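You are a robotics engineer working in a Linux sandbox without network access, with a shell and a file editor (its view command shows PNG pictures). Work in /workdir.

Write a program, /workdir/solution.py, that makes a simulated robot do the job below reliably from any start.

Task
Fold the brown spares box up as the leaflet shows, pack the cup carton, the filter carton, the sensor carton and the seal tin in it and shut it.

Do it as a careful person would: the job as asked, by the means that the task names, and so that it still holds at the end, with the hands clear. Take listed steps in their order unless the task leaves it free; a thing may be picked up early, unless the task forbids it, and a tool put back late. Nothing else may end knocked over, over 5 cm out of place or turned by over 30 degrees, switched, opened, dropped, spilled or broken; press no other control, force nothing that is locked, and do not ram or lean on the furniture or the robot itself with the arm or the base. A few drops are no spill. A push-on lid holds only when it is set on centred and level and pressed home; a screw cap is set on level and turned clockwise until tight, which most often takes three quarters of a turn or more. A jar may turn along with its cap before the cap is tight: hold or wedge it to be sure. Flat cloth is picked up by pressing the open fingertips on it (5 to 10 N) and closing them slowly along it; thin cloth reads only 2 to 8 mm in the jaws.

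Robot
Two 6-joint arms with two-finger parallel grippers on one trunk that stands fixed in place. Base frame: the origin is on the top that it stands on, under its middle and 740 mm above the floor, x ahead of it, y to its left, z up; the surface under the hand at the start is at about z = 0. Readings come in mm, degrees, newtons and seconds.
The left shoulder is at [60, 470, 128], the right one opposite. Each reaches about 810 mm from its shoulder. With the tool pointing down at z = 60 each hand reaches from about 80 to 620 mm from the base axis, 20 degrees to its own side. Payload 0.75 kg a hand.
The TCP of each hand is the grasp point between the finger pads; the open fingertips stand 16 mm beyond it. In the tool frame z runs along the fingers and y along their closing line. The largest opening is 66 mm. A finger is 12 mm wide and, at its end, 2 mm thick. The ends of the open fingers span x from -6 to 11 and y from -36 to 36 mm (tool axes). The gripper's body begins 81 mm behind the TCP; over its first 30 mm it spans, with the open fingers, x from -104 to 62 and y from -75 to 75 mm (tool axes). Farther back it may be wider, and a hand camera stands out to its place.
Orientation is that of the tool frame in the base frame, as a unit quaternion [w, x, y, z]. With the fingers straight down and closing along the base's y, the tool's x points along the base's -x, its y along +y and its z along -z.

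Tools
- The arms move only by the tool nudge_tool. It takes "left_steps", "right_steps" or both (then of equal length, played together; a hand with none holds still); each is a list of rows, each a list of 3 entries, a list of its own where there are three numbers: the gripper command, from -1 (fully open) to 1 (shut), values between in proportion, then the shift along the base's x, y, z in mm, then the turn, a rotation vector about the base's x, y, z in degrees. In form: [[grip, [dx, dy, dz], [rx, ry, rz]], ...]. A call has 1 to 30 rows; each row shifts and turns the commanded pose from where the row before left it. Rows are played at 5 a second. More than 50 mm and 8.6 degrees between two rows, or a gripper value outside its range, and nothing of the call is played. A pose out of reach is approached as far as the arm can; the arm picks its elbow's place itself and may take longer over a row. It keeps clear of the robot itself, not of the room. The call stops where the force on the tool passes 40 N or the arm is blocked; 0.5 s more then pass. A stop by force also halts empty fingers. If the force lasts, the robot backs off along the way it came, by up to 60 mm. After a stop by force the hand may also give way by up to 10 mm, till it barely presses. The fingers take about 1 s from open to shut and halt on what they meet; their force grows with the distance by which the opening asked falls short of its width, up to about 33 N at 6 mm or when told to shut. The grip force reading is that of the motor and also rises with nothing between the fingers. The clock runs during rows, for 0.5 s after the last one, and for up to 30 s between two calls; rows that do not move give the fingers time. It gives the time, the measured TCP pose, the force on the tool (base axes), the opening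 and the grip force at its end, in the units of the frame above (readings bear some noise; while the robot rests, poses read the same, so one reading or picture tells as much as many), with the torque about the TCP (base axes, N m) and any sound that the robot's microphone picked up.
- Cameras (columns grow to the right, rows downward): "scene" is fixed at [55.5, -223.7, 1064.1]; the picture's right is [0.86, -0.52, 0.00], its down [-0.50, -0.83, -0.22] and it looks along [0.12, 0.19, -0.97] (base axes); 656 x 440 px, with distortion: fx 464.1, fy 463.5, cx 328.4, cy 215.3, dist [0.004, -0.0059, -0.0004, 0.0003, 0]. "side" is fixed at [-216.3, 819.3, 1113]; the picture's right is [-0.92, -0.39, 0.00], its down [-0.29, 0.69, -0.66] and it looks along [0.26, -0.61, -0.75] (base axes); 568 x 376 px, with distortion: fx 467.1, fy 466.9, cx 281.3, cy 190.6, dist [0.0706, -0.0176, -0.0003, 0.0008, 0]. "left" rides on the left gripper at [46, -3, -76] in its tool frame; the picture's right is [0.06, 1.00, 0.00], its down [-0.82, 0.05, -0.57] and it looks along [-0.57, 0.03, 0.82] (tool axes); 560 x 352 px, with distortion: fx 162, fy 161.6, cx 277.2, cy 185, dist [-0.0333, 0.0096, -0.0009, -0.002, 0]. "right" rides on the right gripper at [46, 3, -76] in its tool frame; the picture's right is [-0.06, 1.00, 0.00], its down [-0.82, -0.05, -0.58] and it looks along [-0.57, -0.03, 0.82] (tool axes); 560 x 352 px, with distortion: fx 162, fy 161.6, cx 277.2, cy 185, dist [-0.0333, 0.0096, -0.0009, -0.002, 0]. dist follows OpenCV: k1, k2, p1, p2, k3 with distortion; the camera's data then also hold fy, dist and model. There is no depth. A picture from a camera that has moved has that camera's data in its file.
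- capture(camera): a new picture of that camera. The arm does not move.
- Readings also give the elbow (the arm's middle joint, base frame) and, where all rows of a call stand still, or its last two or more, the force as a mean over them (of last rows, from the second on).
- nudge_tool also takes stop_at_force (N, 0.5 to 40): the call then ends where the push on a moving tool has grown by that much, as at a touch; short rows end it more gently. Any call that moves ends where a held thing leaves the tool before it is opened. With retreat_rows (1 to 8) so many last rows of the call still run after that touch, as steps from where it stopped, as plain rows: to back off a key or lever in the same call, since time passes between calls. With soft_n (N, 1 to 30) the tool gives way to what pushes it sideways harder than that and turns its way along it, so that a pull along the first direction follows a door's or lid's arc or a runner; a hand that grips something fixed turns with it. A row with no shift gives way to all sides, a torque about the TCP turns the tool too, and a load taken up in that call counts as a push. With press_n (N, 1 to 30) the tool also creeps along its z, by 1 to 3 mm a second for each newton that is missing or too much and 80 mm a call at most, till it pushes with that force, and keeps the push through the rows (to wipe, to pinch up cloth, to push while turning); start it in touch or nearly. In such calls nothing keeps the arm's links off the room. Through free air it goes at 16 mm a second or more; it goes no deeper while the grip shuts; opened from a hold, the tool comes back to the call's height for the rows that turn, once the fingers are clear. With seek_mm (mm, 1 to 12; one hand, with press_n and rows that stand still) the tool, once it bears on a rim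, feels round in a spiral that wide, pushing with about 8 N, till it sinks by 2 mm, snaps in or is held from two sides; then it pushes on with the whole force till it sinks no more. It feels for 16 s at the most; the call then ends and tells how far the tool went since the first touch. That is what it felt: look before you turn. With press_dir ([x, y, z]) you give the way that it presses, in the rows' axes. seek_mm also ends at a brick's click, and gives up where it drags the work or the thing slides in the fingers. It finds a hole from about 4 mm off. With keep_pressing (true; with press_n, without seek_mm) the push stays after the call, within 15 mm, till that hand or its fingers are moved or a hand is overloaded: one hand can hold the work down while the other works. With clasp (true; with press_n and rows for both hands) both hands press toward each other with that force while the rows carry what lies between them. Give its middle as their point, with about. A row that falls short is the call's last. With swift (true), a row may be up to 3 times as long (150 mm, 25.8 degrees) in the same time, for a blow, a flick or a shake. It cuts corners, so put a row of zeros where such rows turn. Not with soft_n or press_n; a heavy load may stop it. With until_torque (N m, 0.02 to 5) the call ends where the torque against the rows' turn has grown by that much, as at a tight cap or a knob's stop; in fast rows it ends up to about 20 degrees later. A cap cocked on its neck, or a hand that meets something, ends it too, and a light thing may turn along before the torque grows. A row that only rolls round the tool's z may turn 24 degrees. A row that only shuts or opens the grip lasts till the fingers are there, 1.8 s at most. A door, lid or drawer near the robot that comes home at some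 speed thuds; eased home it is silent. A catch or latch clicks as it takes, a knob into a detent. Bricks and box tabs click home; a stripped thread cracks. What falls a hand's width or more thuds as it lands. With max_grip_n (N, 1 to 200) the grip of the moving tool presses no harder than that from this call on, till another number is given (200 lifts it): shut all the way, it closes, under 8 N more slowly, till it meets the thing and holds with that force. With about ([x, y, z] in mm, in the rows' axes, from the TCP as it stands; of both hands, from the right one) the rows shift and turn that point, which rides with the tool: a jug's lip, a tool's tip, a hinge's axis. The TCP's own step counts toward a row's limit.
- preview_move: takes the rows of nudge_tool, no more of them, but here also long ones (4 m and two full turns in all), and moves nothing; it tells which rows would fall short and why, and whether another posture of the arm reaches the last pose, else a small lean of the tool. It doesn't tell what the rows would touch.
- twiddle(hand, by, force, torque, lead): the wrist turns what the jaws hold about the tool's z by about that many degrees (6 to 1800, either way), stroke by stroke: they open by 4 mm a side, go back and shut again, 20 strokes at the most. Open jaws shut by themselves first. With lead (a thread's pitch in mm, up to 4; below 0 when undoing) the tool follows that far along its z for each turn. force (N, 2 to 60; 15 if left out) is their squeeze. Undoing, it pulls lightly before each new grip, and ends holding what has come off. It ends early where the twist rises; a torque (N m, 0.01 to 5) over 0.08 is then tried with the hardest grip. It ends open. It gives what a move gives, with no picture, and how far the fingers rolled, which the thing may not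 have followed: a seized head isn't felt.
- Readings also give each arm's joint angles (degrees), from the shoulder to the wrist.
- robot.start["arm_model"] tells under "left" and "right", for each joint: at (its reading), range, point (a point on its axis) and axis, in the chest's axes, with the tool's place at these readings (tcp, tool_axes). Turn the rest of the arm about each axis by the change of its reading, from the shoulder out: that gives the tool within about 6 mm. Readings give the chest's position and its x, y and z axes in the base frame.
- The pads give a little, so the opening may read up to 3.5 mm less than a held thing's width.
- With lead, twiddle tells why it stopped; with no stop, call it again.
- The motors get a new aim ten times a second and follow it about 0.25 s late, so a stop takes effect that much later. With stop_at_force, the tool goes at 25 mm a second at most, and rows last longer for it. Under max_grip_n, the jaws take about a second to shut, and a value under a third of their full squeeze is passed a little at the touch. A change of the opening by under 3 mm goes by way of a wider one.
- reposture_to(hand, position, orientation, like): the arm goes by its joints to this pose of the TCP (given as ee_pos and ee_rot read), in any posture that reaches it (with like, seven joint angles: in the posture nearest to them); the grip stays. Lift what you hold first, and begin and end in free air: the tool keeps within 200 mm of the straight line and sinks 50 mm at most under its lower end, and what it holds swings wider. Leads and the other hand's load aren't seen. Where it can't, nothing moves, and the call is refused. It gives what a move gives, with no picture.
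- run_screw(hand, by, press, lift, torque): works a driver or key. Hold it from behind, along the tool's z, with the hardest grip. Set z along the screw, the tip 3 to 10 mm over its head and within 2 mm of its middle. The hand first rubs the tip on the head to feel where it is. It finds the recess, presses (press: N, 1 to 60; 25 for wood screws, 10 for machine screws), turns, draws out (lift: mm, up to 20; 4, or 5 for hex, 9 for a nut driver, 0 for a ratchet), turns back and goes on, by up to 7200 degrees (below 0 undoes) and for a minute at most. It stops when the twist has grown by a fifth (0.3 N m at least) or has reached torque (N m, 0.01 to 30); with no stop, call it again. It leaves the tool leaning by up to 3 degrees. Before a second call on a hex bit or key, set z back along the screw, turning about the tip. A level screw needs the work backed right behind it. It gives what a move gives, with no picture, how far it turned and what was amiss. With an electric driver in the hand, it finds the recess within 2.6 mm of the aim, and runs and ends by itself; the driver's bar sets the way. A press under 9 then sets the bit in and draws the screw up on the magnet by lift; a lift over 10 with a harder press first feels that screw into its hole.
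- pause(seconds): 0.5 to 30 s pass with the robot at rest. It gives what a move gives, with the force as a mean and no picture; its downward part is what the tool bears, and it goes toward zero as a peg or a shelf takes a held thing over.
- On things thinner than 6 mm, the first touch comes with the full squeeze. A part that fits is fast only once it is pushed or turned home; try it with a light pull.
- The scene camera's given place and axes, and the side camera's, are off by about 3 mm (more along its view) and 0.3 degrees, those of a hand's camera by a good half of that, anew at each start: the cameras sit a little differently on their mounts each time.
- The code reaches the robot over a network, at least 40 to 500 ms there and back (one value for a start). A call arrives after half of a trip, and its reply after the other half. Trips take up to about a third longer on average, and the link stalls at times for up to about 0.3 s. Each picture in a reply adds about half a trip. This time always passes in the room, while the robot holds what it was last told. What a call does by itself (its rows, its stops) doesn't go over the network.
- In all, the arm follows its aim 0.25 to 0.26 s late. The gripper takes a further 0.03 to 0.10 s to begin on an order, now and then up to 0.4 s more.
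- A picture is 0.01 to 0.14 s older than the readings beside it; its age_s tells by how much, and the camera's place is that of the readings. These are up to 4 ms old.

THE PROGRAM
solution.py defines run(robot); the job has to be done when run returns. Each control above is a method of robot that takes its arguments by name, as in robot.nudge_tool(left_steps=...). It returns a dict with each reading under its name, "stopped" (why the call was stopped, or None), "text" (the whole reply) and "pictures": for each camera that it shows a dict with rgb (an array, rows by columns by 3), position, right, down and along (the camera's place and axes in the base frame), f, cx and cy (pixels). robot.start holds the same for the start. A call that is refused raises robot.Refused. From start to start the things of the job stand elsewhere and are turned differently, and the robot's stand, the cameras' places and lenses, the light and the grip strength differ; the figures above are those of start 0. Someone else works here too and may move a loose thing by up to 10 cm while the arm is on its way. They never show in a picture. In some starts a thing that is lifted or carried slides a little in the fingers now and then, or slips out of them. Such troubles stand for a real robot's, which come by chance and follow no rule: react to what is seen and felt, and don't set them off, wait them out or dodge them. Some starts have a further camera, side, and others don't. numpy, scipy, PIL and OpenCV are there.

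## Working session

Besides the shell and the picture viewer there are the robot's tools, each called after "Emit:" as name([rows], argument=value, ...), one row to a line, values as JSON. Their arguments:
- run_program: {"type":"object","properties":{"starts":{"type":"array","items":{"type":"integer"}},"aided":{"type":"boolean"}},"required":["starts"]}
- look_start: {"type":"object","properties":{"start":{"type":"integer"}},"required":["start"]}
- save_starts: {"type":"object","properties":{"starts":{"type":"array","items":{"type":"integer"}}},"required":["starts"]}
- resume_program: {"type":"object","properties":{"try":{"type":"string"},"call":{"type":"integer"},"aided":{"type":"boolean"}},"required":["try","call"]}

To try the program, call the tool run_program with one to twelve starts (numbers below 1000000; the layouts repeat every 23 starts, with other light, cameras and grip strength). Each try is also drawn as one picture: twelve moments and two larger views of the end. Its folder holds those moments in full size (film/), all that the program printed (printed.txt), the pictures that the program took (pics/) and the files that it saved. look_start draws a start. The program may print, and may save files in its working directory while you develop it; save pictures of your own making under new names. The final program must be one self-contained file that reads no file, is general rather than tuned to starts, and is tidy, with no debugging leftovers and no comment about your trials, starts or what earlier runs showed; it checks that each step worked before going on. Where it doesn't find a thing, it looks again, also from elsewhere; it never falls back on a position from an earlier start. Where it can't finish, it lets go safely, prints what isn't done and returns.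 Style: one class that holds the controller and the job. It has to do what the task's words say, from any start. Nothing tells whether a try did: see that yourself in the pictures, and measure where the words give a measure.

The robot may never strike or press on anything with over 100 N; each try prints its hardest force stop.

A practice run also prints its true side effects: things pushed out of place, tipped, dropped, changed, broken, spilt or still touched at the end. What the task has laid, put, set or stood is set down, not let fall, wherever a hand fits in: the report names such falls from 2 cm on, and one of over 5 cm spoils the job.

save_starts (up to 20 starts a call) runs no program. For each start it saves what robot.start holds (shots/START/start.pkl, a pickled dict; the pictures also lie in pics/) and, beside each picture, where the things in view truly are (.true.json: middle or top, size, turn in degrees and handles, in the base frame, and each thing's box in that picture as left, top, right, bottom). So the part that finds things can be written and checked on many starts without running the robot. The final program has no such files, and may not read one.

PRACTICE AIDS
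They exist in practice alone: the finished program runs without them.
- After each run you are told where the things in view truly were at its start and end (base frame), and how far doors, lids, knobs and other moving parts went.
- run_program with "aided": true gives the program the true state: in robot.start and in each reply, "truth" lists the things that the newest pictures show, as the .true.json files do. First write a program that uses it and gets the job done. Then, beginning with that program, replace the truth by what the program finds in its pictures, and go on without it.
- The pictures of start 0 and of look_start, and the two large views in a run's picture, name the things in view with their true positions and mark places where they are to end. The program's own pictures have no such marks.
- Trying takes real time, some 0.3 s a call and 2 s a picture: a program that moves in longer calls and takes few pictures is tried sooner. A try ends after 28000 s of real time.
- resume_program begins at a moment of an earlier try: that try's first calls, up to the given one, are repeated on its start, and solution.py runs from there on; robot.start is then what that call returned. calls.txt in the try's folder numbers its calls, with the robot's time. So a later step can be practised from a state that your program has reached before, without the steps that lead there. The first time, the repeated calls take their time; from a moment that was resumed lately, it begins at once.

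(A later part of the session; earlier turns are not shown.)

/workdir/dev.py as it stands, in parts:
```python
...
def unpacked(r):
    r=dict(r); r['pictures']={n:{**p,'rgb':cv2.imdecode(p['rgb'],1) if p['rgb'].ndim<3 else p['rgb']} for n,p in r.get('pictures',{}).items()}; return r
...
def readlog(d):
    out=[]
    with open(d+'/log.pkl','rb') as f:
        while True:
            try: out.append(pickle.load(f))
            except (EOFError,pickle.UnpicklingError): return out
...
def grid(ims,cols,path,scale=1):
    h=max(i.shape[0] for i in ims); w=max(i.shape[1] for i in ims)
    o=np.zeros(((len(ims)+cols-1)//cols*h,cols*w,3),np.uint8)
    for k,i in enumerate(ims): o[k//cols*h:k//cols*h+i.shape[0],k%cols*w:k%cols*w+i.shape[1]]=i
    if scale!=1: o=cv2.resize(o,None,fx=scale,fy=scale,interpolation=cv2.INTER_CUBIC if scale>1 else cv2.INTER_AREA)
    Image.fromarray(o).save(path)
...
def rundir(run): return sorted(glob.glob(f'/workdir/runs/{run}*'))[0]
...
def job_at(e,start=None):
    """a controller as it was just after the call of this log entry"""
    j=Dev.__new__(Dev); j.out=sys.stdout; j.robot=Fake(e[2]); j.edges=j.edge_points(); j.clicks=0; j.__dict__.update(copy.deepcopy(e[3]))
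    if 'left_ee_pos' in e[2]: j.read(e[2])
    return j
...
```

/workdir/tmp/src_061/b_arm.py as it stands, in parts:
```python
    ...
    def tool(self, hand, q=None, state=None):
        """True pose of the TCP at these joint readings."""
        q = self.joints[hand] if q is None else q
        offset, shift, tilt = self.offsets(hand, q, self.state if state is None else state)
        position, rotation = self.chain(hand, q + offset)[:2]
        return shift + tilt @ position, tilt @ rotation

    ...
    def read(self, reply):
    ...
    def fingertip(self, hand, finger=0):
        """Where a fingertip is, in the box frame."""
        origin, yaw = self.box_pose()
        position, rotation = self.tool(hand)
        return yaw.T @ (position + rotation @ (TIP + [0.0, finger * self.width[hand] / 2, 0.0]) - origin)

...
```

View /workdir/runs/061_start193/film.png

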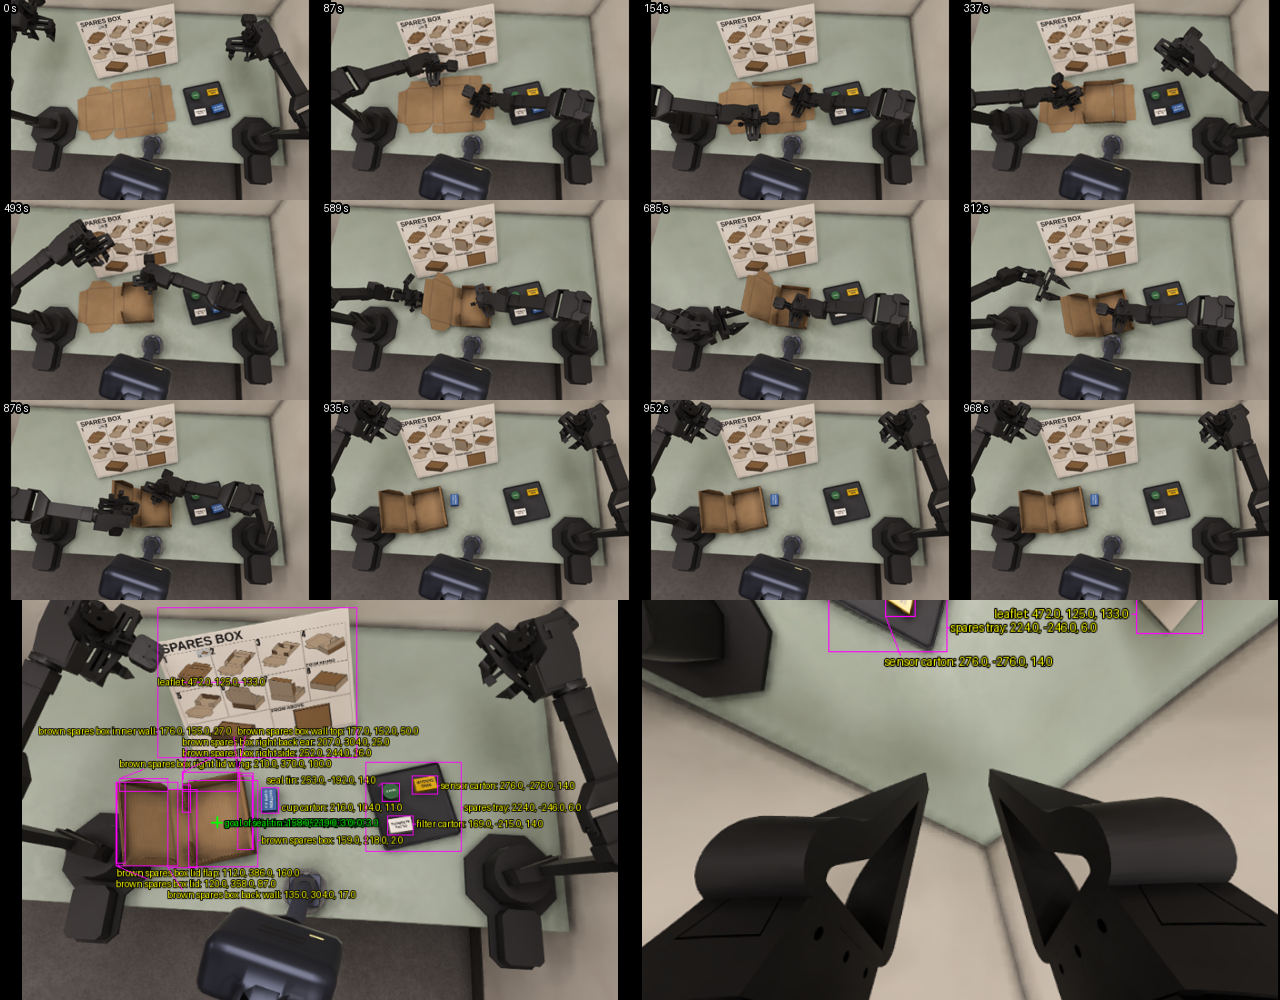

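```bash
cd /workdir; cat > tmp/q.py <<'E'
from dev import *
ims=[]
for run,a,b in (('061_start193',419,437),('061_start192',398,415)):
    L=readlog(rundir(run))
    for i in range(a,b+1):
        e=L[i]; e=e[:2]+(unpacked(e[2]),)+e[3:]; j=job_at(e)
        T={t['name']:t for t in e[2].get('truth',[])}
        tr=' '.join(f"{k[:3]} {np.round(T[k]['centre'])} t{T[k].get('tilt')}" for k in ('cup carton','brown spares box') if k in T)
        if e[0]=='capture':
            print(i,'cap',e[1]['camera'],tr)
            if e[1]['camera'] in('right','scene') and len(ims)<(6 if run[-1]=='3' else 12) and (e[1]['camera']=='right' or i>a+6): ims.append(cv2.resize(e[2]['pictures'][e[1]['camera']]['rgb'],(492,330)))
        else:
            p,R=j.tool('right'); g=j.tool('right',j.goal['right'])
            print(i,e[0],len(e[1].get('right_steps',[])),e[4][:2][-1],'tip',(p+R@TIP).round(),'goal',(g[0]+g[1]@TIP).round(),'w',j.width['right'],'F',j.force['right'].round(),tr)
grid(ims,3,'tmp/q.png')
E
python3 -c "import sys; sys.path.insert(0,'.'); exec(open('tmp/q.py').read())"
```

```text
419 nudge_tool 3 ('let_go', 6) tip [225.  -5.  68.] goal [225.  -5.  68.] w 0.0 F [-1.  1. -6.] cup [ 195. -299.   15.] t0 bro [185.  -1.   2.] t0
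420 nudge_tool 14 ('travel', 38) tip [ 198. -284.   73.] goal [ 198. -285.   74.] w 65.8 F [5. 9. 0.] cup [ 195. -299.   15.] t0 bro [185.  -1.   2.] t0
421 pause 0 ('spot_spare', 3) tip [ 198. -284.   73.] goal [ 198. -285.   74.] w 65.8 F [ 5.  9. -1.] cup [ 195. -299.   15.] t0 bro [185.  -1.   2.] t0
422 cap right cup [ 195. -299.   15.] t0 bro [185.  -1.   2.] t0
423 nudge_tool 4 ('carry', 3) tip [ 197. -299.   34.] goal [ 197. -298.   34.] w 58.1 F [-1.  2.  6.] cup [ 195. -299.   15.] t0 bro [185.  -1.   2.] t0
424 nudge_tool 5 ('carry', 4) tip [ 199. -303.   12.] goal [ 199. -304.   11.] w 58.1 F [-0.  2.  6.] cup [ 195. -299.   15.] t0 bro [185.  -1.   2.] t0
425 nudge_tool 8 ('carry', 5) tip [ 199. -304.   10.] goal [ 199. -304.   11.] w 37.1 F [ 0. -0.  6.] cup [ 194. -300.   15.] t0 bro [185.  -1.   2.] t0
426 nudge_tool 28 ('carry', 9) tip [225.  28.  75.] goal [227.  29.  77.] w 37.1 F [ -3. -16.  -4.] cup [218.  29.  62.] t11 bro [176. 117.   2.] t0
427 cap scene cup [218.  29.  62.] t11 bro [176. 118.   2.] t0
428 pause 0 ('carry', 12) tip [225.  29.  74.] goal [227.  29.  77.] w 37.1 F [ 0. -8.  0.] cup [218.  29.  62.] t11 bro [176. 118.   2.] t0
429 cap right cup [218.  29.  62.] t11 bro [176. 118.   2.] t0
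430 nudge_tool 6 ('carry', 13) tip [221. 103.  73.] goal [224. 103.  77.] w 37.1 F [ -4. -25.  -4.] cup [213. 101.  51.] t11 bro [165. 188.   2.] t0
431 nudge_tool 5 ('carry', 14) tip [224. 104.  35.] goal [224. 103.  35.] w 37.0 F [2. 5. 8.] cup [215. 102.  14.] t7 bro [163. 201.   2.] t0
432 nudge_tool 7 ('carry', 15) tip [226. 107.  30.] goal [224. 103.   9.] w 37.0 F [-2. -4. 22.] cup [216. 104.  11.] t0 bro [162. 205.   2.] t0
433 nudge_tool 5 ('carry', 17) tip [224. 104.  14.] goal [224. 103.   9.] w 44.3 F [-1. -8.  5.] cup [216. 104.  11.] t0 bro [159. 218.   2.] t0
434 nudge_tool 6 ('carry', 18) tip [221. 104.  74.] goal [224. 103.  77.] w 43.8 F [ -5. -25.  -3.] cup [216. 104.  11.] t0 bro [159. 218.   2.] t0
435 nudge_tool 2 ('carry', 19) tip [221. 105.  75.] goal [224. 103.  77.] w 65.6 F [ -3. -11.  -0.] cup [216. 104.  11.] t0 bro [159. 218.   2.] t0
436 pause 0 ('spot_spare', 3) tip [221. 105.  75.] goal [224. 103.  77.] w 65.6 F [-2. -9.  0.] cup [216. 104.  11.] t0 bro [159. 218.   2.] t0
437 cap right cup [216. 104.  11.] t0 bro [159. 218.   2.] t0
398 nudge_tool 13 ('travel', 38) tip [ 167. -260.   76.] goal [ 166. -260.   74.] w 65.7 F [2. 1. 6.] cup [ 165. -276.   15.] t0 bro [188.  -3.   2.] t0
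399 pause 0 ('spot_spare', 3) tip [ 167. -260.   75.] goal [ 166. -260.   74.] w 65.7 F [0. 1. 5.] cup [ 165. -276.   15.] t0 bro [188.  -3.   2.] t0
400 cap right cup [ 165. -276.   15.] t0 bro [188.  -3.   2.] t0
401 nudge_tool 4 ('carry', 3) tip [ 164. -273.   34.] goal [ 165. -274.   34.] w 58.1 F [-1.  0.  6.] cup [ 165. -276.   15.] t0 bro [188.  -3.   2.] t0
402 nudge_tool 5 ('carry', 4) tip [ 166. -280.   11.] goal [ 165. -280.   11.] w 58.1 F [-0.  2.  6.] cup [ 165. -276.   15.] t0 bro [188.  -3.   2.] t0
403 nudge_tool 8 ('carry', 5) tip [ 166. -281.   10.] goal [ 165. -280.   11.] w 36.9 F [0. 0. 8.] cup [ 163. -276.   15.] t0 bro [188.  -3.   2.] t0
404 nudge_tool 27 ('carry', 9) tip [225.  28.  74.] goal [228.  28.  77.] w 36.9 F [ -4. -16.  -2.] cup [217.  29.  61.] t23 bro [188. 120.   2.] t0
405 cap scene cup [217.  29.  61.] t23 bro [188. 121.   2.] t0
406 pause 0 ('carry', 12) tip [225.  29.  74.] goal [228.  28.  77.] w 36.9 F [ -3. -15.  -2.] cup [217.  29.  61.] t23 bro [188. 121.   2.] t0
407 cap right cup [217.  29.  61.] t23 bro [188. 121.   2.] t0
408 nudge_tool 7 ('carry', 13) tip [232. 108.  71.] goal [230. 110.  75.] w 36.9 F [ -3. -16.  -2.] cup [224. 111.  60.] t24 bro [187. 201.   2.] t0
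409 nudge_tool 5 ('carry', 14) tip [231. 117.  32.] goal [231. 116.  35.] w 37.2 F [2. 4. 9.] cup [224. 121.  22.] t24 bro [184. 219.   2.] t0
410 nudge_tool 7 ('carry', 15) tip [235. 119.  27.] goal [231. 116.   9.] w 37.2 F [ 7. 24.  8.] cup [226. 122.  18.] t14 bro [184. 220.   2.] t0
411 nudge_tool 5 ('carry', 17) tip [231. 119.  31.] goal [231. 116.   9.] w 43.8 F [ -4. -22.  -3.] cup [223. 122.  11.] t0 bro [184. 223.   2.] t0
412 nudge_tool 6 ('carry', 18) tip [231. 111.  78.] goal [230. 110.  75.] w 43.8 F [ 1.  0. -6.] cup [223. 122.  11.] t0 bro [184. 223.   2.] t0
413 nudge_tool 2 ('carry', 19) tip [231. 111.  81.] goal [230. 110.  75.] w 65.8 F [ 1.  2. -5.] cup [223. 122.  11.] t0 bro [184. 223.   2.] t0
414 pause 0 ('spot_spare', 3) tip [231. 111.  81.] goal [230. 110.  75.] w 65.8 F [ 1.  2. -4.] cup [223. 122.  11.] t0 bro [184. 223.   2.] t0
415 cap right cup [223. 122.  11.] t0 bro [184. 223.   2.] t0
```

View /workdir/tmp/q.png

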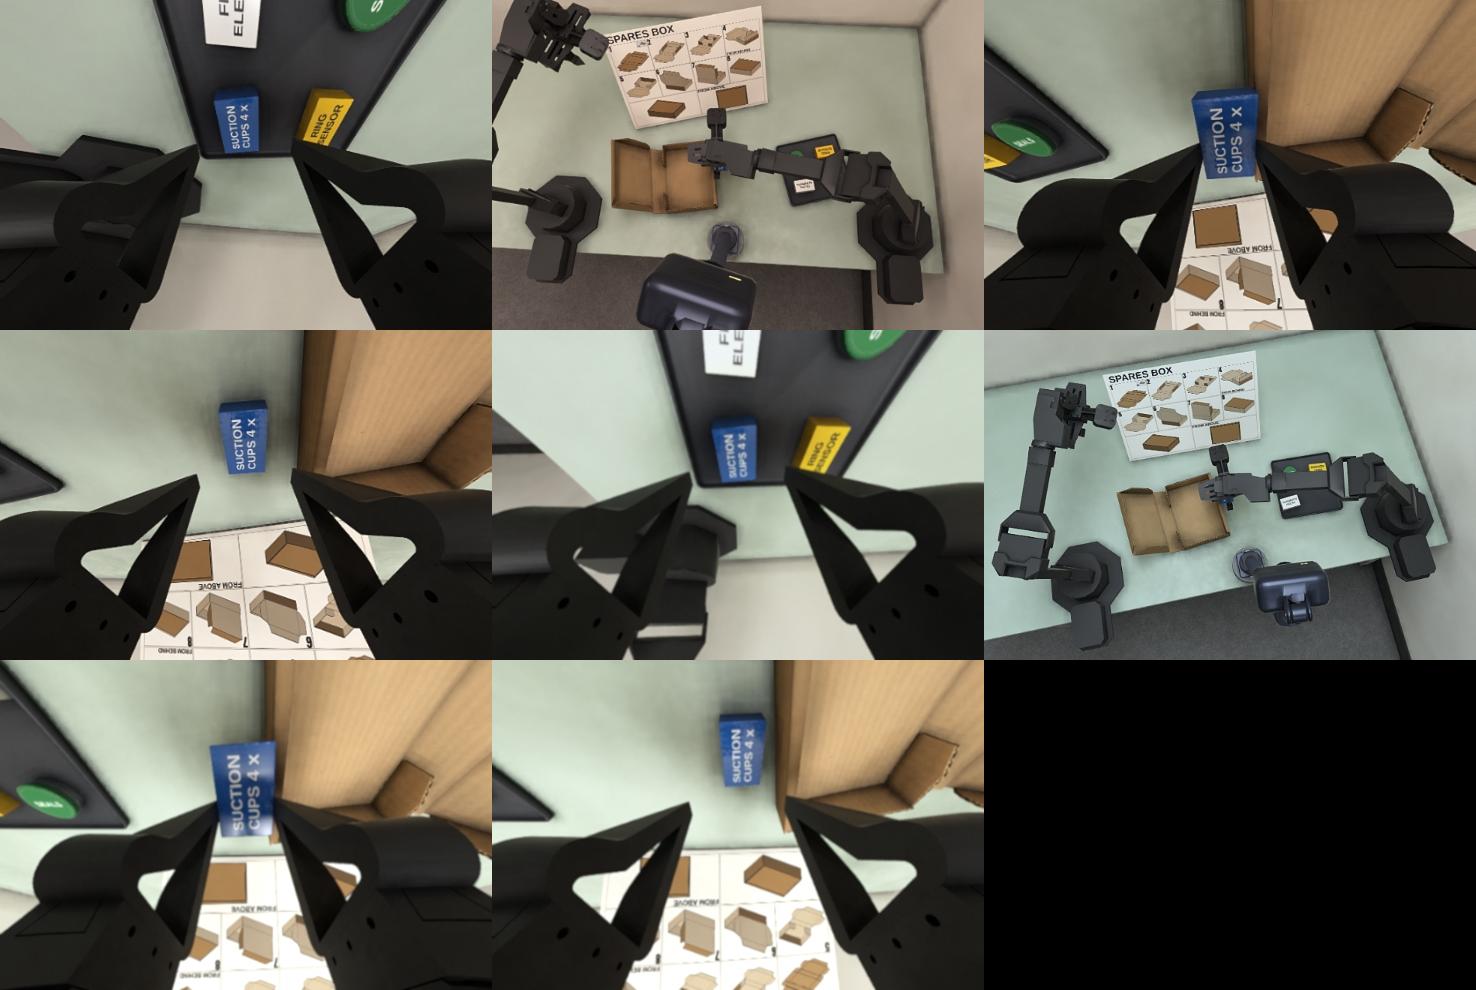

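```bash
cd /workdir; awk '/def fit/,0' src/c_see.py
```

```text
    def fit(self, views, radii=(8, 5, 3, 2)):
        """Fits the state to the card's edges in these pictures, looking for them within so many pixels."""
        size = len(self.state)
        total = size + 6 * len(views)
        prior = np.zeros((total, total))
        prior[:size, :size] = np.linalg.inv(self.cover)
        jolts = [[0.7] * 3 + [0.15] * 3 if view["name"] in HANDS else [0.5] * 3 + [0.02] * 3 for view in views]
        prior[size:, size:] = np.diag(1.0 / np.ravel(jolts) ** 2)
        change = np.zeros(total)
        for radius in radii:
            slopes, offsets = [], []
            state = self.state + change[:size]
            for index, view in enumerate(views):
                view["jolt"] = change[size + 6 * index:size + 6 * index + 6]
                edges = self.seen_edges(view, state)
                offset, found = self.edge_offsets(view, edges, radius)
                by_state, by_camera = self.edge_slopes(view, edges, state)
                slope = np.zeros((len(offset), total))
                slope[:, :size], slope[:, size + 6 * index:size + 6 * index + 6] = by_state, by_camera
                slopes.append(slope[found])
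                offsets.append(offset[found])
            slope, offset = np.nan_to_num(np.concatenate(slopes)), np.concatenate(offsets)
            step, noise = np.zeros(total), max(1.0, radius / 2.5)
            for scale in (3.0, 2.0, 1.5, 1.0, 1.0, 1.0):
                weight = 1.0 / (1.0 + ((offset - slope @ step) / (scale * noise)) ** 2) ** 2 / (1.3 * noise) ** 2
                information = prior + slope.T @ (slope * weight[:, None])
                step = np.linalg.solve(information, slope.T @ (weight * offset) - prior @ change)
            change += step
        self.state = self.state + change[:size]
        self.cover = np.linalg.inv(information)[:size, :size]

    def loosen(self, **spreads):
        """Allows for things having moved."""
        for name, spread in spreads.items():
            slot = SLOT[name]
            self.cover[slot, slot] += np.square(spread)

    def mismatch(self, views):
        """The share of the box's silhouette in which the pictures show something else."""
        covered = np.concatenate([view["card"][self.silhouette(view, self.state)] for view in views])
        return ((covered < 0).sum() + 1) / ((covered != 0).sum() + 1)

    def measure(self, views, name, *next_ones):
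        """Tries a crease at all angles, with the next one turning back as far: (gain in card that is explained, best angles)."""
        shift, rotation = self.frames()[name]
        middle = shift + rotation @ [*PANELS[name][1], 0.0] / 2 + rotation @ [*PANELS[name][2], 0.0] / 2
        grains = [max(np.linalg.norm(self.camera(view)[0] - middle), 120.0) / view["focus"][0] for view in views]

        def angles(angle):
            return {name: angle, **{other: self.angle(other) + self.angle(name) - angle for other in next_ones}}

        def area(angle):
            state = self.shaped(angles(angle))
            return sum(view["card"][self.silhouette(view, state)].sum() * grain ** 2 for view, grain in zip(views, grains))

        best = max(np.arange(0.0, 112.0, 3.0), key=area)
        return (abs(best - self.angle(name)) > 4.0) * (area(best) - area(self.angle(name))) / len(views), angles(best)

    def look(self, *hands, doubtful=()):
        """Fits the estimate to new pictures and gives how far the box has moved.
        The doubtful creases may stand at any angle, and so may the half raised back wall, which sags at a touch."""
        fixed = [self.capture(name) for name in (self.fixed if doubtful or not hands else self.fixed[:1])]
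        views = fixed + [self.capture(hand) for hand in hands]
        self.loosen(box=[4.0, 4.0, 1.5], **{hand: WANDER for hand in hands},
                    **{name: [6.0 if name in doubtful else 1.5] for name in CREASES
                       if name in doubtful or name in ("back", "lid") and self.angle(name) > 5.0})
        start, cover = self.state.copy(), self.cover

        def refit(angles, pose):
            self.state, self.cover = start.copy(), cover
            self.assume({**angles, "box": pose})
            self.fit(views)

        self.fit(views)
        doubtful = sorted({*doubtful, *["back"] * (10.0 < self.angle("back") < 60.0)})
        trials = [(name,) for name in doubtful] + [(PANELS[name][0], name) for name in doubtful if PANELS[name][0] in doubtful]
        for _ in range(2 * len(doubtful)):
            gain, angles = max((self.measure(views, *names) for names in trials), key=lambda entry: entry[0])
            if gain < 250.0:
                break
            refit({name: angles.get(name, self.angle(name)) for name in doubtful}, start[SLOT["box"]])
        mismatch, kept = self.mismatch(fixed), (self.state, self.cover)
        if mismatch > 0.07:
            refit({name: self.angle(name) for name in doubtful}, self.find_box(fixed, start[SLOT["box"]], 130.0, 50)[1])
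            if self.mismatch(fixed) > 0.8 * mismatch:
                self.state, self.cover = kept
        return self.offset(self.state[SLOT["box"]], start[SLOT["box"]])

    @staticmethod
    def offset(pose, other):
        """How far the corners of the box lie apart in two poses, roughly."""
        return np.hypot(np.linalg.norm(pose[:2] - other[:2]), 2.5 * (pose[2] - other[2]))
```

```bash
cd /workdir; cat > tmp/q.py <<'E'
from dev import *
n=0
for d in sorted(glob.glob('runs/05[89]_*')+glob.glob('runs/061_*')):
    L=readlog(d); g=None
    for i,e in enumerate(L):
        if e[0]!='nudge_tool' or len(e[4])<2: continue
        w=[x for x in e[4] if x[0]=='carry']
        if not w: continue
        j=job_at(e); p,R=j.tool('right'); tip=p+R@TIP
        T={t['name']:t for t in e[2].get('truth',[])}
        if w[0][1]==5:
            cs={k:np.array(T[k]['centre'])*[1,-1 if j.mirrored else 1,1] for k in SPARES if k in T}
            if not cs: g=None; continue
            k=min(cs,key=lambda k:np.linalg.norm(cs[k]-tip)); g=(k,R.T@(cs[k]-tip),cs[k][2]-tip[2])
        if w[0][1]==9 and g:
            n+=1
            if g[0] not in T: print(d[-3:],i,g[0],'not seen w',j.width['right'],e[2]['stopped']); continue
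            c=np.array(T[g[0]]['centre'])*[1,-1 if j.mirrored else 1,1]; s=R.T@(c-tip)-g[1]
            if np.linalg.norm(s)>4 or e[2]['stopped']: print(d[-3:],i,g[0],'slid',s.round(),'tilt',T[g[0]]['tilt'],'z',round(c[2]-tip[2]),'w',j.width['right'],str(e[2]['stopped'])[:30],'tip',j.fingertip('right').round())
print(n)
E
python3 -c "import sys; sys.path.insert(0,'.'); exec(open('tmp/q.py').read())"; grep -B3 -A12 TROUBLE runs/061_start187/out.txt | grep -v "look for.*\(, 38.0)\|, 56.0)\|, 34.0)\|, 54.0)\|, 32.0)\|, 52.0)\|, 42.0)\)" | cut -c1-150; grep -B4 -A2 TROUBLE runs/061_start196/out.txt runs/061_start186/out.txt | cut -c27-200
```

```text
161 402 cup carton slid [-3.  0. -3.] tilt 2 z 8 w 36.8 None tip [38. 30. 84.]
162 451 cup carton slid [-1. -5. -1.] tilt 2 z 6 w 54.9 None tip [35. 22. 81.]
162 452 cup carton slid [-2. -6. -0.] tilt 2 z 5 w 54.9 None tip [38. 31. 82.]
162 470 filter carton slid [-1. -6. -0.] tilt 2 z 6 w 53.0 None tip [-29. -10.  86.]
162 471 filter carton slid [-3. -7. -1.] tilt 2 z 6 w 53.0 None tip [-37.  34.  86.]
162 508 seal tin slid [-5.  5. -1.] tilt 1 z 5 w 40.2 None tip [-39. -18.  82.]
163 426 cup carton slid [-6. -8.  2.] tilt 0 z 5 w 37.0 None tip [ 37. -11.  75.]
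163 427 cup carton slid [-6. -8.  1.] tilt 1 z 5 w 37.0 None tip [36. 28. 76.]
163 445 filter carton slid [-4. -9.  2.] tilt 0 z 2 w 33.3 None tip [-38.  29.  75.]
163 463 sensor carton slid [-5. -6.  1.] tilt 0 z 5 w 51.0 None tip [ 38. -22.  75.]
163 481 seal tin slid [ 6. -3.  1.] tilt 0 z 4 w 40.1 None tip [-39. -22.  78.]
165 403 cup carton slid [-6. -2.  1.] tilt 1 z 5 w 37.1 None tip [35. 26. 83.]
165 429 filter carton slid [6. 1. 0.] tilt 0 z 5 w 32.9 None tip [-47.  30.  80.]
165 447 sensor carton slid [ 6. -0. -1.] tilt 2 z 5 w 31.0 None tip [ 31. -17.  79.]
165 465 seal tin slid [-2.  6. -1.] tilt 2 z 6 w 39.9 None tip [-45. -57.  84.]
165 466 seal tin slid [-2.  6. -1.] tilt 2 z 6 w 39.9 None tip [-53. -18.  84.]
166 395 cup carton slid [ 2. -3.  3.] tilt 1 z 4 w 37.0 None tip [38. 27. 72.]
166 413 filter carton slid [-1. -4.  1.] tilt 0 z 5 w 33.1 None tip [-37.  30.  77.]
166 431 sensor carton slid [ 3. -3. -1.] tilt 0 z 4 w 51.0 None tip [ 38. -21.  74.]
167 408 cup carton slid [-8. 37. 50.] tilt 0 z -40 w 14.1 stopped in row 11 (right hand) tip [ -31. -222.   55.]
167 442 cup carton slid [-4. -0. -0.] tilt 1 z 3 w 55.0 None tip [38. 27. 82.]
167 461 filter carton slid [  5. -14.   1.] tilt 1 z 5 w 52.8 None tip [-30. -17.  76.]
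167 462 filter carton slid [  2. -15.  -0.] tilt 2 z 5 w 52.8 None tip [-35.  36.  83.]
167 499 seal tin slid [ 3. 16. -1.] tilt 1 z 3 w 40.3 None tip [-37. -20.  77.]
168 439 cup carton slid [-10.   4.  -4.] tilt 1 z 5 w 55.0 None tip [ 26. -24.  79.]
168 440 cup carton slid [-9.  6. -3.] tilt 1 z 4 w 55.0 None tip [42. 31. 82.]
168 477 sensor carton slid [ 3. -3.  0.] tilt 0 z 4 w 30.9 None tip [ 40. -24.  77.]
168 495 seal tin slid [ 4.  5. -1.] tilt 1 z 7 w 39.1 None tip [-39. -20.  79.]
169 411 cup carton slid [ 6.  2. -2.] tilt 1 z 7 w 37.0 None tip [37. 27. 81.]
169 429 filter carton slid [ 6.  1. -0.] tilt 0 z 6 w 32.8 None tip [-40.  30.  78.]
169 447 sensor carton slid [6. 0. 0.] tilt 1 z 6 w 31.1 None tip [ 37. -18.  83.]
170 422 cup carton slid [ 3.  2. -2.] tilt 0 z 7 w 37.1 None tip [39. 26. 75.]
170 440 filter carton slid [ 1. -4. -1.] tilt 1 z 8 w 33.2 None tip [-39.  28.  78.]
170 458 sensor carton slid [-6. -1. -1.] tilt 1 z 7 w 31.1 None tip [ 36. -20.  83.]
171 395 filter carton slid [ 4. -6. -1.] tilt 2 z 6 w 32.8 None tip [-36.  29.  80.]
171 431 seal tin slid [-2.  5. -0.] tilt 1 z 4 w 40.7 None tip [-39. -21.  82.]
172 423 cup carton slid [-7. -5. -5.] tilt 3 z 7 w 37.1 None tip [37.  2. 86.]
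172 424 cup carton slid [-7. -6. -6.] tilt 3 z 7 w 37.1 None tip [45. 27. 88.]
172 442 filter carton slid [ 3.  8. -2.] tilt 1 z 7 w 53.2 None tip [-29.  30.  83.]
172 460 sensor carton slid [ 5.  3. -2.] tilt 0 z 6 w 31.1 None tip [ 37. -19.  80.]
172 478 seal tin slid [-4.  8. -0.] tilt 1 z 6 w 39.7 None tip [-39. -20.  83.]
173 404 cup carton slid [ 6. -0.  1.] tilt 1 z 6 w 55.0 None tip [38. 16. 74.]
173 405 cup carton slid [ 6. -0.  1.] tilt 1 z 6 w 55.0 None tip [40. 29. 74.]
174 427 sensor carton slid [-4. -3.  1.] tilt 1 z 5 w 30.9 None tip [ 36. -22.  72.]
176 433 filter carton slid [-9.  2.  0.] tilt 0 z 5 w 33.2 None tip [-32.  14.  75.]
176 434 filter carton slid [-9.  3.  0.] tilt 0 z 5 w 33.2 None tip [-37.  29.  75.]
176 470 seal tin slid [-5. -3.  1.] tilt 1 z 4 w 40.9 None tip [-39. -21.  73.]
177 415 filter carton slid [9. 4. 0.] tilt 1 z 6 w 33.2 None tip [-25.  -7.  76.]
177 416 filter carton slid [9. 1. 0.] tilt 1 z 6 w 33.2 None tip [-36.  29.  74.]
177 459 seal tin slid [-4.  3.  1.] tilt 0 z 4 w 40.6 None tip [-36. -21.  76.]
178 436 cup carton slid [4. 1. 1.] tilt 0 z 3 w 54.9 None tip [37. 29. 78.]
178 454 filter carton slid [ 4. -3.  0.] tilt 1 z 5 w 33.0 None tip [-38.  30.  77.]
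178 472 sensor carton slid [ 7. -1.  0.] tilt 1 z 5 w 31.3 None tip [ 37. -22.  75.]
178 490 seal tin slid [-2.  6. -0.] tilt 1 z 5 w 39.9 None tip [-38. -20.  79.]
179 452 seal tin slid [-2. 10. -1.] tilt 0 z 5 w 40.7 None tip [-41. -22.  73.]
180 398 cup carton slid [-5.  2. -1.] tilt 0 z 6 w 37.1 None tip [37. 31. 73.]
182 403 cup carton slid [-11.  -1.   1.] tilt 1 z 5 w 37.1 None tip [37. 29. 75.]
182 422 filter carton slid [ 1. 12. -1.] tilt 1 z 5 w 53.1 None tip [-38.  32.  76.]
182 458 seal tin slid [-6.  7. -1.] tilt 1 z 5 w 40.6 None tip [-39. -22.  76.]
184 423 cup carton slid [-5.  1. -4.] tilt 1 z 6 w 37.3 None tip [35. 17. 75.]
184 424 cup carton slid [-6.  1. -3.] tilt 1 z 4 w 37.3 None tip [40. 30. 76.]
184 443 filter carton slid [-0.  5.  1.] tilt 1 z 3 w 53.2 None tip [-38.  31.  74.]
184 461 sensor carton slid [-4. -0. -1.] tilt 1 z 5 w 30.9 None tip [ 39. -22.  73.]
184 479 seal tin slid [-3.  3.  1.] tilt 1 z 3 w 40.7 None tip [-39. -22.  74.]
185 414 cup carton slid [-10.   3.  -1.] tilt 0 z 5 w 37.0 None tip [35. 17. 70.]
185 415 cup carton slid [-10.   2.  -1.] tilt 0 z 4 w 37.0 None tip [38. 28. 70.]
185 434 filter carton slid [ -2. -11.  -2.] tilt 1 z 5 w 53.3 None tip [-31.  -2.  76.]
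185 435 filter carton slid [ -4. -12.  -3.] tilt 0 z 5 w 53.3 None tip [-37.  31.  77.]
185 472 seal tin slid [-5. 10. -2.] tilt 0 z 5 w 40.6 None tip [-41. -20.  76.]
186 497 cup carton slid [ 1. -4.  0.] tilt 0 z 6 w 36.8 None tip [ 42. -11.  74.]
186 498 cup carton slid [ 0. -5.  0.] tilt 0 z 6 w 36.8 None tip [38. 27. 73.]
186 516 filter carton slid [ 1. -5.  1.] tilt 0 z 5 w 33.2 None tip [-37.  29.  72.]
186 552 seal tin slid [5. 2. 0.] tilt 0 z 3 w 40.4 None tip [-38. -21.  73.]
187 426 cup carton slid [-8. -2. -3.] tilt 0 z 2 w 55.1 None tip [38. 30. 79.]
187 444 filter carton slid [ 4.  2. -3.] tilt 0 z 5 w 33.0 None tip [-37.  28.  75.]
187 480 seal tin slid [2. 7. 0.] tilt 0 z 5 w 39.5 None tip [-40. -22.  76.]
188 402 cup carton slid [-4. -2.  1.] tilt 1 z 5 w 37.0 None tip [36. 28. 72.]
188 421 filter carton slid [ 6.  0. -0.] tilt 0 z 5 w 33.1 None tip [-16. -62.  76.]
188 422 filter carton slid [6. 2. 0.] tilt 0 z 5 w 33.1 None tip [-37.  30.  75.]
188 440 sensor carton slid [ 6.  2. -3.] tilt 0 z 7 w 31.1 None tip [ 39. -23.  74.]
188 458 seal tin slid [-1.  6. -0.] tilt 0 z 4 w 40.2 None tip [-31. -60.  76.]
188 459 seal tin slid [-2.  6. -0.] tilt 0 z 5 w 40.2 None tip [-38. -23.  74.]
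189 446 cup carton slid [-2. -4. -0.] tilt 0 z 7 w 37.4 None tip [37. 28. 74.]
189 464 filter carton slid [-1. -4.  0.] tilt 0 z 6 w 33.0 None tip [-37.  30.  77.]
189 482 sensor carton slid [-4. -2.  1.] tilt 1 z 4 w 51.1 None tip [ 39. -20.  75.]
189 500 seal tin slid [ 4. -2.  0.] tilt 0 z 4 w 40.7 None tip [-41. -21.  73.]
190 422 filter carton slid [ -3. -10.  -2.] tilt 1 z 4 w 53.2 None tip [-30. -17.  75.]
190 423 filter carton slid [-4. -9. -3.] tilt 1 z 5 w 53.2 None tip [-38.  32.  76.]
190 460 seal tin slid [ 4.  8. -2.] tilt 1 z 4 w 40.7 None tip [-39. -21.  76.]
191 382 cup carton slid [-4. -3. -1.] tilt 1 z 4 w 54.9 None tip [ 17. -34.  76.]
191 383 cup carton slid [-5. -3. -2.] tilt 0 z 4 w 54.9 None tip [36. 32. 76.]
191 438 seal tin slid [-1.  8. -0.] tilt 1 z 4 w 40.6 None tip [-39. -22.  73.]
192 404 cup carton slid [ 7.  4. 17.] tilt 23 z -13 w 36.9 None tip [36. 29. 74.]
193 426 cup carton slid [ 5.  5. 17.] tilt 11 z -13 w 37.1 None tip [37. 29. 75.]
194 387 cup carton slid [-5. -2.  5.] tilt 3 z 1 w 36.9 None tip [38. 27. 72.]
194 405 filter carton slid [ 9. -6. -1.] tilt 1 z 7 w 33.4 None tip [-38.  29.  74.]
194 423 sensor carton slid [-5. -3. -0.] tilt 0 z 5 w 31.4 None tip [ 36. -21.  73.]
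194 441 seal tin slid [-4.  8.  0.] tilt 0 z 6 w 39.7 None tip [-38. -23.  74.]
195 410 cup carton slid [-6. -2. -2.] tilt 0 z 4 w 37.2 None tip [31.  4. 74.]
195 411 cup carton slid [-6. -2. -2.] tilt 0 z 4 w 37.2 None tip [37. 29. 73.]
195 447 sensor carton slid [-2.  4.  1.] tilt 1 z 5 w 31.1 None tip [   6. -101.   73.]
195 448 sensor carton slid [-4. -0.  2.] tilt 1 z 4 w 31.1 None tip [ 38. -22.  74.]
196 414 cup carton slid [-4.  3.  1.] tilt 1 z 2 w 37.2 None tip [35. 28. 77.]
196 433 filter carton slid [ 5. -3. -1.] tilt 0 z 5 w 33.1 None tip [-37.  30.  75.]
161
[398] STEP 14 pack cup carton t 803 box [190.1  -0.9   3.3]
[399] choose right 15.0 (0, np.float64(-127.25138980906632), -270, -15, 0) None
[404]   look for cup carton right 0.93 121 -285 (56.0, 38.0, 22.0)
[407] TROUBLE the right hand does not hold the cup carton
[416]   look moved 1 cpu 0.2 dbox [-0.1  3.2 -0.1] lid 26/20 be+ 77/85
[418]   look for cup carton scene 0.9 128 -247 (56.0, 38.0, 22.0)
[418]   look for filter carton scene 0.85 49 -238 (54.0, 34.0, 20.0)
[418]   look for sensor carton scene 0.72 171 -219 (52.0, 32.0, 20.0)
[418]   look for seal tin scene 0.88 101 -167 (42.0, 42.0, 19.0)
[376] STEP 14 pack cup carton t 823 box [190.2   3.7   9.1]
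[377] choose right 15.0 (0, np.float64(-167.1136925405582), -270, -15, 0) None
[382]   look for cup carton right 0.93 187 -347 (56.0, 38.0, 22.0)
[384] STOP stopped in row 5 (right hand): the force on the tool passed its limit at 46 N (the readings are from after the [('pack', 18), ('carry', 4), ('move', 4)]
[384] TROUBLE stopped in row 5 (right hand): the force on the tool passed its limit at 46 N (the readings are from after the stop); the commanded pose is now the measured one
[390]   look moved 2 cpu 0.2 dbox [ 1.2 -0.8 -0.6] lid 6/11 be+ 73/84 w- 104/96
[392]   look for cup carton scene 0.93 213 -321 (56.0, 38.0, 22.0)

[193]   look r [ 0.2 -1.1  1.2] moved 1 cpu 0.1 dbox [-2.1  0.6  0.3] 
[193] choose left 20.0 (-1,) None
[198]   look l [ 1.9  1.5 -2.4] moved 0 cpu 0.1 dbox [-2.   0.6  0.3] 
[208]   look r [ 1.2 -6.8 -0.8] moved 7 cpu 0.4 dbox [-1.6  0.8 -0.3] rim 11/15 fe+ 78/87
[227] TROUBLE the left hand does not hold the folded front wall
[236]   look moved 3 cpu 1.7 dbox [-1.5  0.5  0.4] fe+ 78/84
[238]   look for cup carton scene 0.87 259 -365 (56.0, 38.0, 22.0)

[253] choose right 20.0 (1, True) None
[257]   look r [ 0.7 -0.2  0.4] moved 0 cpu 0.2 dbox [-2.2  0.9  0.3] rim 56/50 inner 50/60 fe- 78/83 fe+ 78/84
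[257] choose left 20.0 (-1,) None
[261]   look l [-2.4 -0.7 -1.3] moved 0 cpu 0.2 dbox [-2.2  1.   0.3] rim 56/50 inner 51/60 fe- 78/83 fe+ 78/84
[279] TROUBLE the left hand does not hold the folded front wall
[288]   look moved 7 cpu 1.3 dbox [-1.9  0.9 -0.4] fe+ 78/85
[290]   look for cup carton scene 0.87 258 -364 (56.0, 38.0, 22.0)
```

```bash
cd /workdir; cat > tmp/q.py <<'E'
from dev import *
for run,a,b in (('061_start187',402,407),('061_start196',380,384)):
    L=readlog(rundir(run))
    for i in range(a,b+1):
        e=L[i]; j=job_at(e); T={t['name']:t for t in e[2].get('truth',[])}; p,R=j.tool('right')
        print(run[-3:],i,e[0],e[4][:2][-1],(p+R@TIP).round(),np.round(T['cup carton']['centre']) if 'cup carton' in T else None)
E
python3 -c "import sys; sys.path.insert(0,'.'); exec(open('tmp/q.py').read())"; awk '/def tip_box/,0' src/e_fold.py; grep -n "def assume" -A9 src/c_see.py; python3 show.py 061_start186 209 228 | cut -c1-190
```

```text
187 402 nudge_tool ('travel', 38) [ 135. -271.   76.] [ 120. -290.   15.]
187 403 pause ('spot_spare', 3) [ 135. -271.   75.] [ 120. -290.   15.]
187 404 capture ('spot_spare', 3) [ 135. -271.   75.] [ 120. -290.   15.]
187 405 nudge_tool ('carry', 3) [ 124. -280.   34.] [ 127. -248.   15.]
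187 406 nudge_tool ('carry', 4) [ 120. -285.   10.] [ 127. -248.   15.]
187 407 nudge_tool ('carry', 5) [ 119. -286.   10.] [ 127. -248.   15.]
196 380 nudge_tool ('travel', 38) [ 208. -340.   76.] [ 191. -346.   15.]
196 381 pause ('spot_spare', 3) [ 208. -341.   75.] [ 191. -346.   15.]
196 382 capture ('spot_spare', 3) [ 208. -341.   75.] [ 191. -346.   15.]
196 383 nudge_tool ('carry', 3) [ 192. -345.   34.] [ 209. -322.   15.]
196 384 nudge_tool ('carry', 4) [ 192. -344.   30.] [ 209. -321.   15.]
    def tip_box(self, hand, pivot, angle):
        """Pinches a side and tips the box by it. Setting it down again leaves the hand holding it on the table."""
        def plan(closing):
            pinch = Stop(np.array([96.5, 16.0, 25.0]), lean(0, -29 * SIGN[hand], [closing, 0, 0]), 0, 0.0)
            above = pinch._replace(point=pinch.point - 55.0 * pinch.rotation[:, 2], opening=30.0)
            return [above, pinch._replace(opening=30.0), pinch, self.tipped(pinch, pivot, angle)]

        stops = self.prepare(hand, plan, [(SIGN[hand],)])
        self.move(hand, stops[1:2], 15.0, True)
        self.move(hand, stops[2:3] * 4)
        self.check_grip(hand, "side")
        self.way_down[hand] = [stops[2], stops[2]._replace(push=(0.0, 0.0, -18.0))]
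        self.move(hand, stops[3:], 8.0)
        self.check_grip(hand, "side")

    def front_plan(self, closing, bent):
        """One finger lifts the flat front from below, or the jaws straddle the bent one. That finger
        rolls the inner wall over while the other backs the front wall."""
        def at(front, over, reach, tilt, opening=None, push=(0.0, 0.0, 0.0), gap=0.0):
            inner = max(min(over / 2, 12.0), over - 96.0)
            angles = {"front": front, "rim": over - inner, "inner": inner}
            tip = self.carried("inner", Stop(np.array([50.0, -126.7 - reach, 0.0]), np.eye(3), 0, 0.0), angles).point
            if opening is None:
                opening = ((turn([front, 0, 0]) @ (tip + [0.0, 73.0, 0.0]))[2] + gap) / np.sin(np.radians(front + tilt))
            return Stop(tip, lean(0, -tilt, [0, closing, 0]), closing, min(opening, 64.0), push)

        def shifted(stop, *shift):
            return stop._replace(point=stop.point + shift)

        rolling = [(89, 50, 37, 38, 64.0, (0, 2, -2)), (90, 85, 37, 36, None, (0, 3, -6)), (90, 108, 36, 24, None, (0, 3, -8)),
                   (89, 125, 34, 14, None, (0, -3, -9), 5.0), (89, 142, 33, 6, None, (0, -6, -7), 4.0), (89, 155, 33, 0, None, (0, -6, -3), 2.0)]
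        if bent:
            front = min(self.angle("front"), 65.0)
            astride = at(front, min(self.angle("rim") + self.angle("inner"), 115.0), 33, 90.0 - front, 64.0)
            return ([shifted(astride, 0.0, -30.0, 45.0), shifted(astride, 0.0, -8.0, 12.0), astride]
                    + [at(angle, over, 30, 90.0 - angle, gap=1.0) for angle, over in np.linspace((front + 6.0, 116.0), (90.0, 130.0), 3)]
                    + [at(*stage) for stage in rolling[-2:]])
        under = Stop(np.array([50.0, -150.0, 7.0]), lean(0, -38, [0, closing, 0]), closing, 0.0)
        return ([shifted(under, 0.0, -45.0, 40.0), shifted(under, 0.0, -15.0, 8.0), under]
                + [shifted(at(front, 22, 45.3, 38, 0.0), 0.0, 10.0, -24.0) for front in (22, 32, 42)]
                + [at(*stage) for stage in [(55, 16, 24, 38, 0.0), (70, 16, 31, 38, 20.0), (84, 18, 36, 38, 50.0)] + rolling])

    def fold_front(self):
        """Tips the blank up to get a finger under the front, then folds the front wall over the ears."""
        if self.clicks:
            return
        bent = self.angle("front") > 25.0 and self.angle("rim") + self.angle("inner") > 35.0
        self.withdraw("left")
        stops = self.prepare("right", self.front_plan, [(1, bent), (-1, bent)])
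        self.tip_box("left", 292.0, 0.0 if bent else -9.0)
        self.move("right", stops[1:3], 10.0, True)
        self.set_down("left")
        self.move("right", stops[3:6], 6.0)
        if not bent:
            self.assume({"front": 42.0, "rim": 11.0, "inner": 10.0, "side+": 89.0})
            self.look("right", doubtful=["front"])
        if self.angle("front") < 25.0:
            raise Trouble("the finger did not get under the front")
        self.assume({"front": 52.0, "rim": 46.0, "inner": 38.0})
        for stop in stops[6:]:
            self.move("right", [stop], 6.0)
        self.relax("right")
        self.release("left", 20.0)
        self.withdraw("left")
        self.lock_front(stops[0].finger)
        self.assume({"front": 89.5, "rim": 82.0, "inner": 97.0, "side-": 89.0, "front ear+": 90.0, "front ear-": 90.0})
        self.move("right", [self.here("right", OPENING)._replace(point=self.fingertip("right") + [0.0, -25.0, 25.0])], 15.0, True)
        self.loosen(box=[6.0, 6.0, 3.0])
        self.look("right")

    def lock_front(self, closing):
        """Squeezes the foot of the inner wall to the front wall, so that its tabs slide to their slots, then strokes and presses them in."""
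        def at(opening, height, push=0.0, tilt=0.0):
            point = np.array([u, outer + max(opening, 9.0) / 2, height])
            return Stop(point, lean(0, tilt, [0, closing, 0]), 0, opening, (0.0, 0.0, push))

        u, outer, _ = self.fingertip("right", -closing)
        self.move("right", [at(self.grip["right"], 7.0, -6.0)], 3.0)
        self.move("right", [at(opening, 7.0) for opening in np.arange(24.0, -1.0, -4.0).repeat(2)] + [at(0.0, 7.0)] * 3)
        for _ in range(3):
            if self.width["right"] > 10.5:
                self.move("right", [at(0.0, 9.0, 3.0, -12.0), at(0.0, 7.0)], 3.0)
        self.check_grip("right", "folded front wall", 8.0)
        outer = self.fingertip("right", -closing)[1]
        for height, squeeze in ((7.0, 11), (24.0, 11), (16.0, 15), (24.0, 19)):
            if not self.clicks:
                if height > 7.0:
                    self.move("right", [self.here("right", 15.0)] * 2 + [at(15.0, height)], 6.0)
                self.move("right", [at(0.0, height)] * 5, max_grip_n=squeeze)
                self.move("right", [at(0.0, height - 3.5, -11.0)] * 2, 2.0)
        loose = self.here("right", 18.0)
        self.move("right", [loose] * 3 + [loose._replace(point=at(4.0, 62.0).point)] + [at(4.0, 62.0)] * 2, 8.0, max_grip_n=200)
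        self.move("right", [at(4.0, 51.0)] + [at(4.0, 50.5, -10.0)] * 2 + [at(4.0, 62.0)], 3.0)
        if not self.clicks:
            raise Trouble("the tabs of the inner wall did not click")
209 fold_front18 r [51.2 -114. 67.] err[1 -2 -2] F[-4 -11 1] w0.0 box[205 102 -2 0] front=52 rim=12 inner=8 fe-=82 be-=81 s+=91 fe+=88 be+=80
210 fold_front18 r [49.8 -104.3 74.5] err[0 -3 -4] F[-5 -12 -1] w20.0 box[205 102 -2 0] front=69 rim=9 inner=5 fe-=85
211 fold_front18 r [49.9 -93. 74.4] err[0 -3 -2] F[-3 -13 1] w50.1 box[205 102 -2 0] front=85 fe-=89
212 fold_front18 r [49.7 -68.7 59.5] err[0 -2 -2] F[-3 -15 3] w63.9 box[205 102 -2 0] front=91 rim=36 inner=13 fe-=94 fe+=91
213 fold_front18 r [49.1 -51.5 38.] err[-1 -1 -2] F[0 -5 6] w55.5 box[205 102 -2 0] rim=79 inner=10 s-=87 fe-=97
214 fold_front18 r [48. -51.3 28.3] err[-2 0 -2] F[-3 -11 4] w47.7 box[205 102 -2 0] rim=98 inner=14 s-=90 fe-=92
215 fold_front18 r [47.7 -61.7 18.7] err[-2 -4 -8] F[-4 -5 5] w43.6 box[205 102 -2 0] inner=42 fe-=90
216 fold_front18 r [48.3 -65.2 17.3] err[-2 -5 -6] F[-6 -11 3] w34.5 box[205 102 -2 0] inner=57
217 fold_front18 r [48.4 -63.5 18.7] err[-2 -1 -2] F[-5 -10 2] w26.5 box[205 102 -2 0] front=89 inner=61
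218 fold_front19.relax3 r [48.7 -62.5 18.8] err[0 1 0] F[3 11 2] w25.5 box[205 102 -2 0]
219 fold_front20.release2.relax3 l [96.1 12.8 28.] err[-1 1 0] F[-3 -1 -4] w1.8 box[204 101 -2 0]
220 fold_front20.release4 l [97.8 13.5 29.6] err[2 1 2] F[9 -8 -4] w20.3 box[204 99 -2 0] inner=57
221 fold_front20.release5 l [94.1 39.6 74.8] err[-1 0 -1] F[8 -8 -4] w20.3 box[204 99 -2 0]
222 fold_front21.withdraw2.travel38 l [61.4 95.7 278.6] err[0 1 -3] F[-6 8 -8] w20.3 box[204 99 -2 0]
223 fold_front22.lock_front7 r [47.7 -63.1 9.1] err[0 0 2] F[1 6 8] w33.1 box[204 103 -2 0] rim=92 inner=68
224 fold_front22.lock_front8 r [47.8 -69.9 5.9] err[0 1 -1] F[6 20 -4] w34.0 box[204 89 -3 0] front=86 rim=58 inner=88
225 fold_front22.lock_front11 r [48.1 -71.7 5.5] err[0 -1 -1] F[-4 -16 -1] w32.8 box[204 87 -3 0] rim=50 inner=97
226 fold_front22.lock_front11 r [48.2 -71.4 5.7] err[0 -1 -1] F[-4 -17 0] w31.9 box[204 87 -3 0] rim=47 inner=100
227 fold_front22.lock_front11 r [48.6 -71. 5.6] err[1 0 -1] F[-5 -18 0] w31.6 box[204 88 -3 0] inner=102
228 back_off11.reposture5 box[204 89 -3 0]
```

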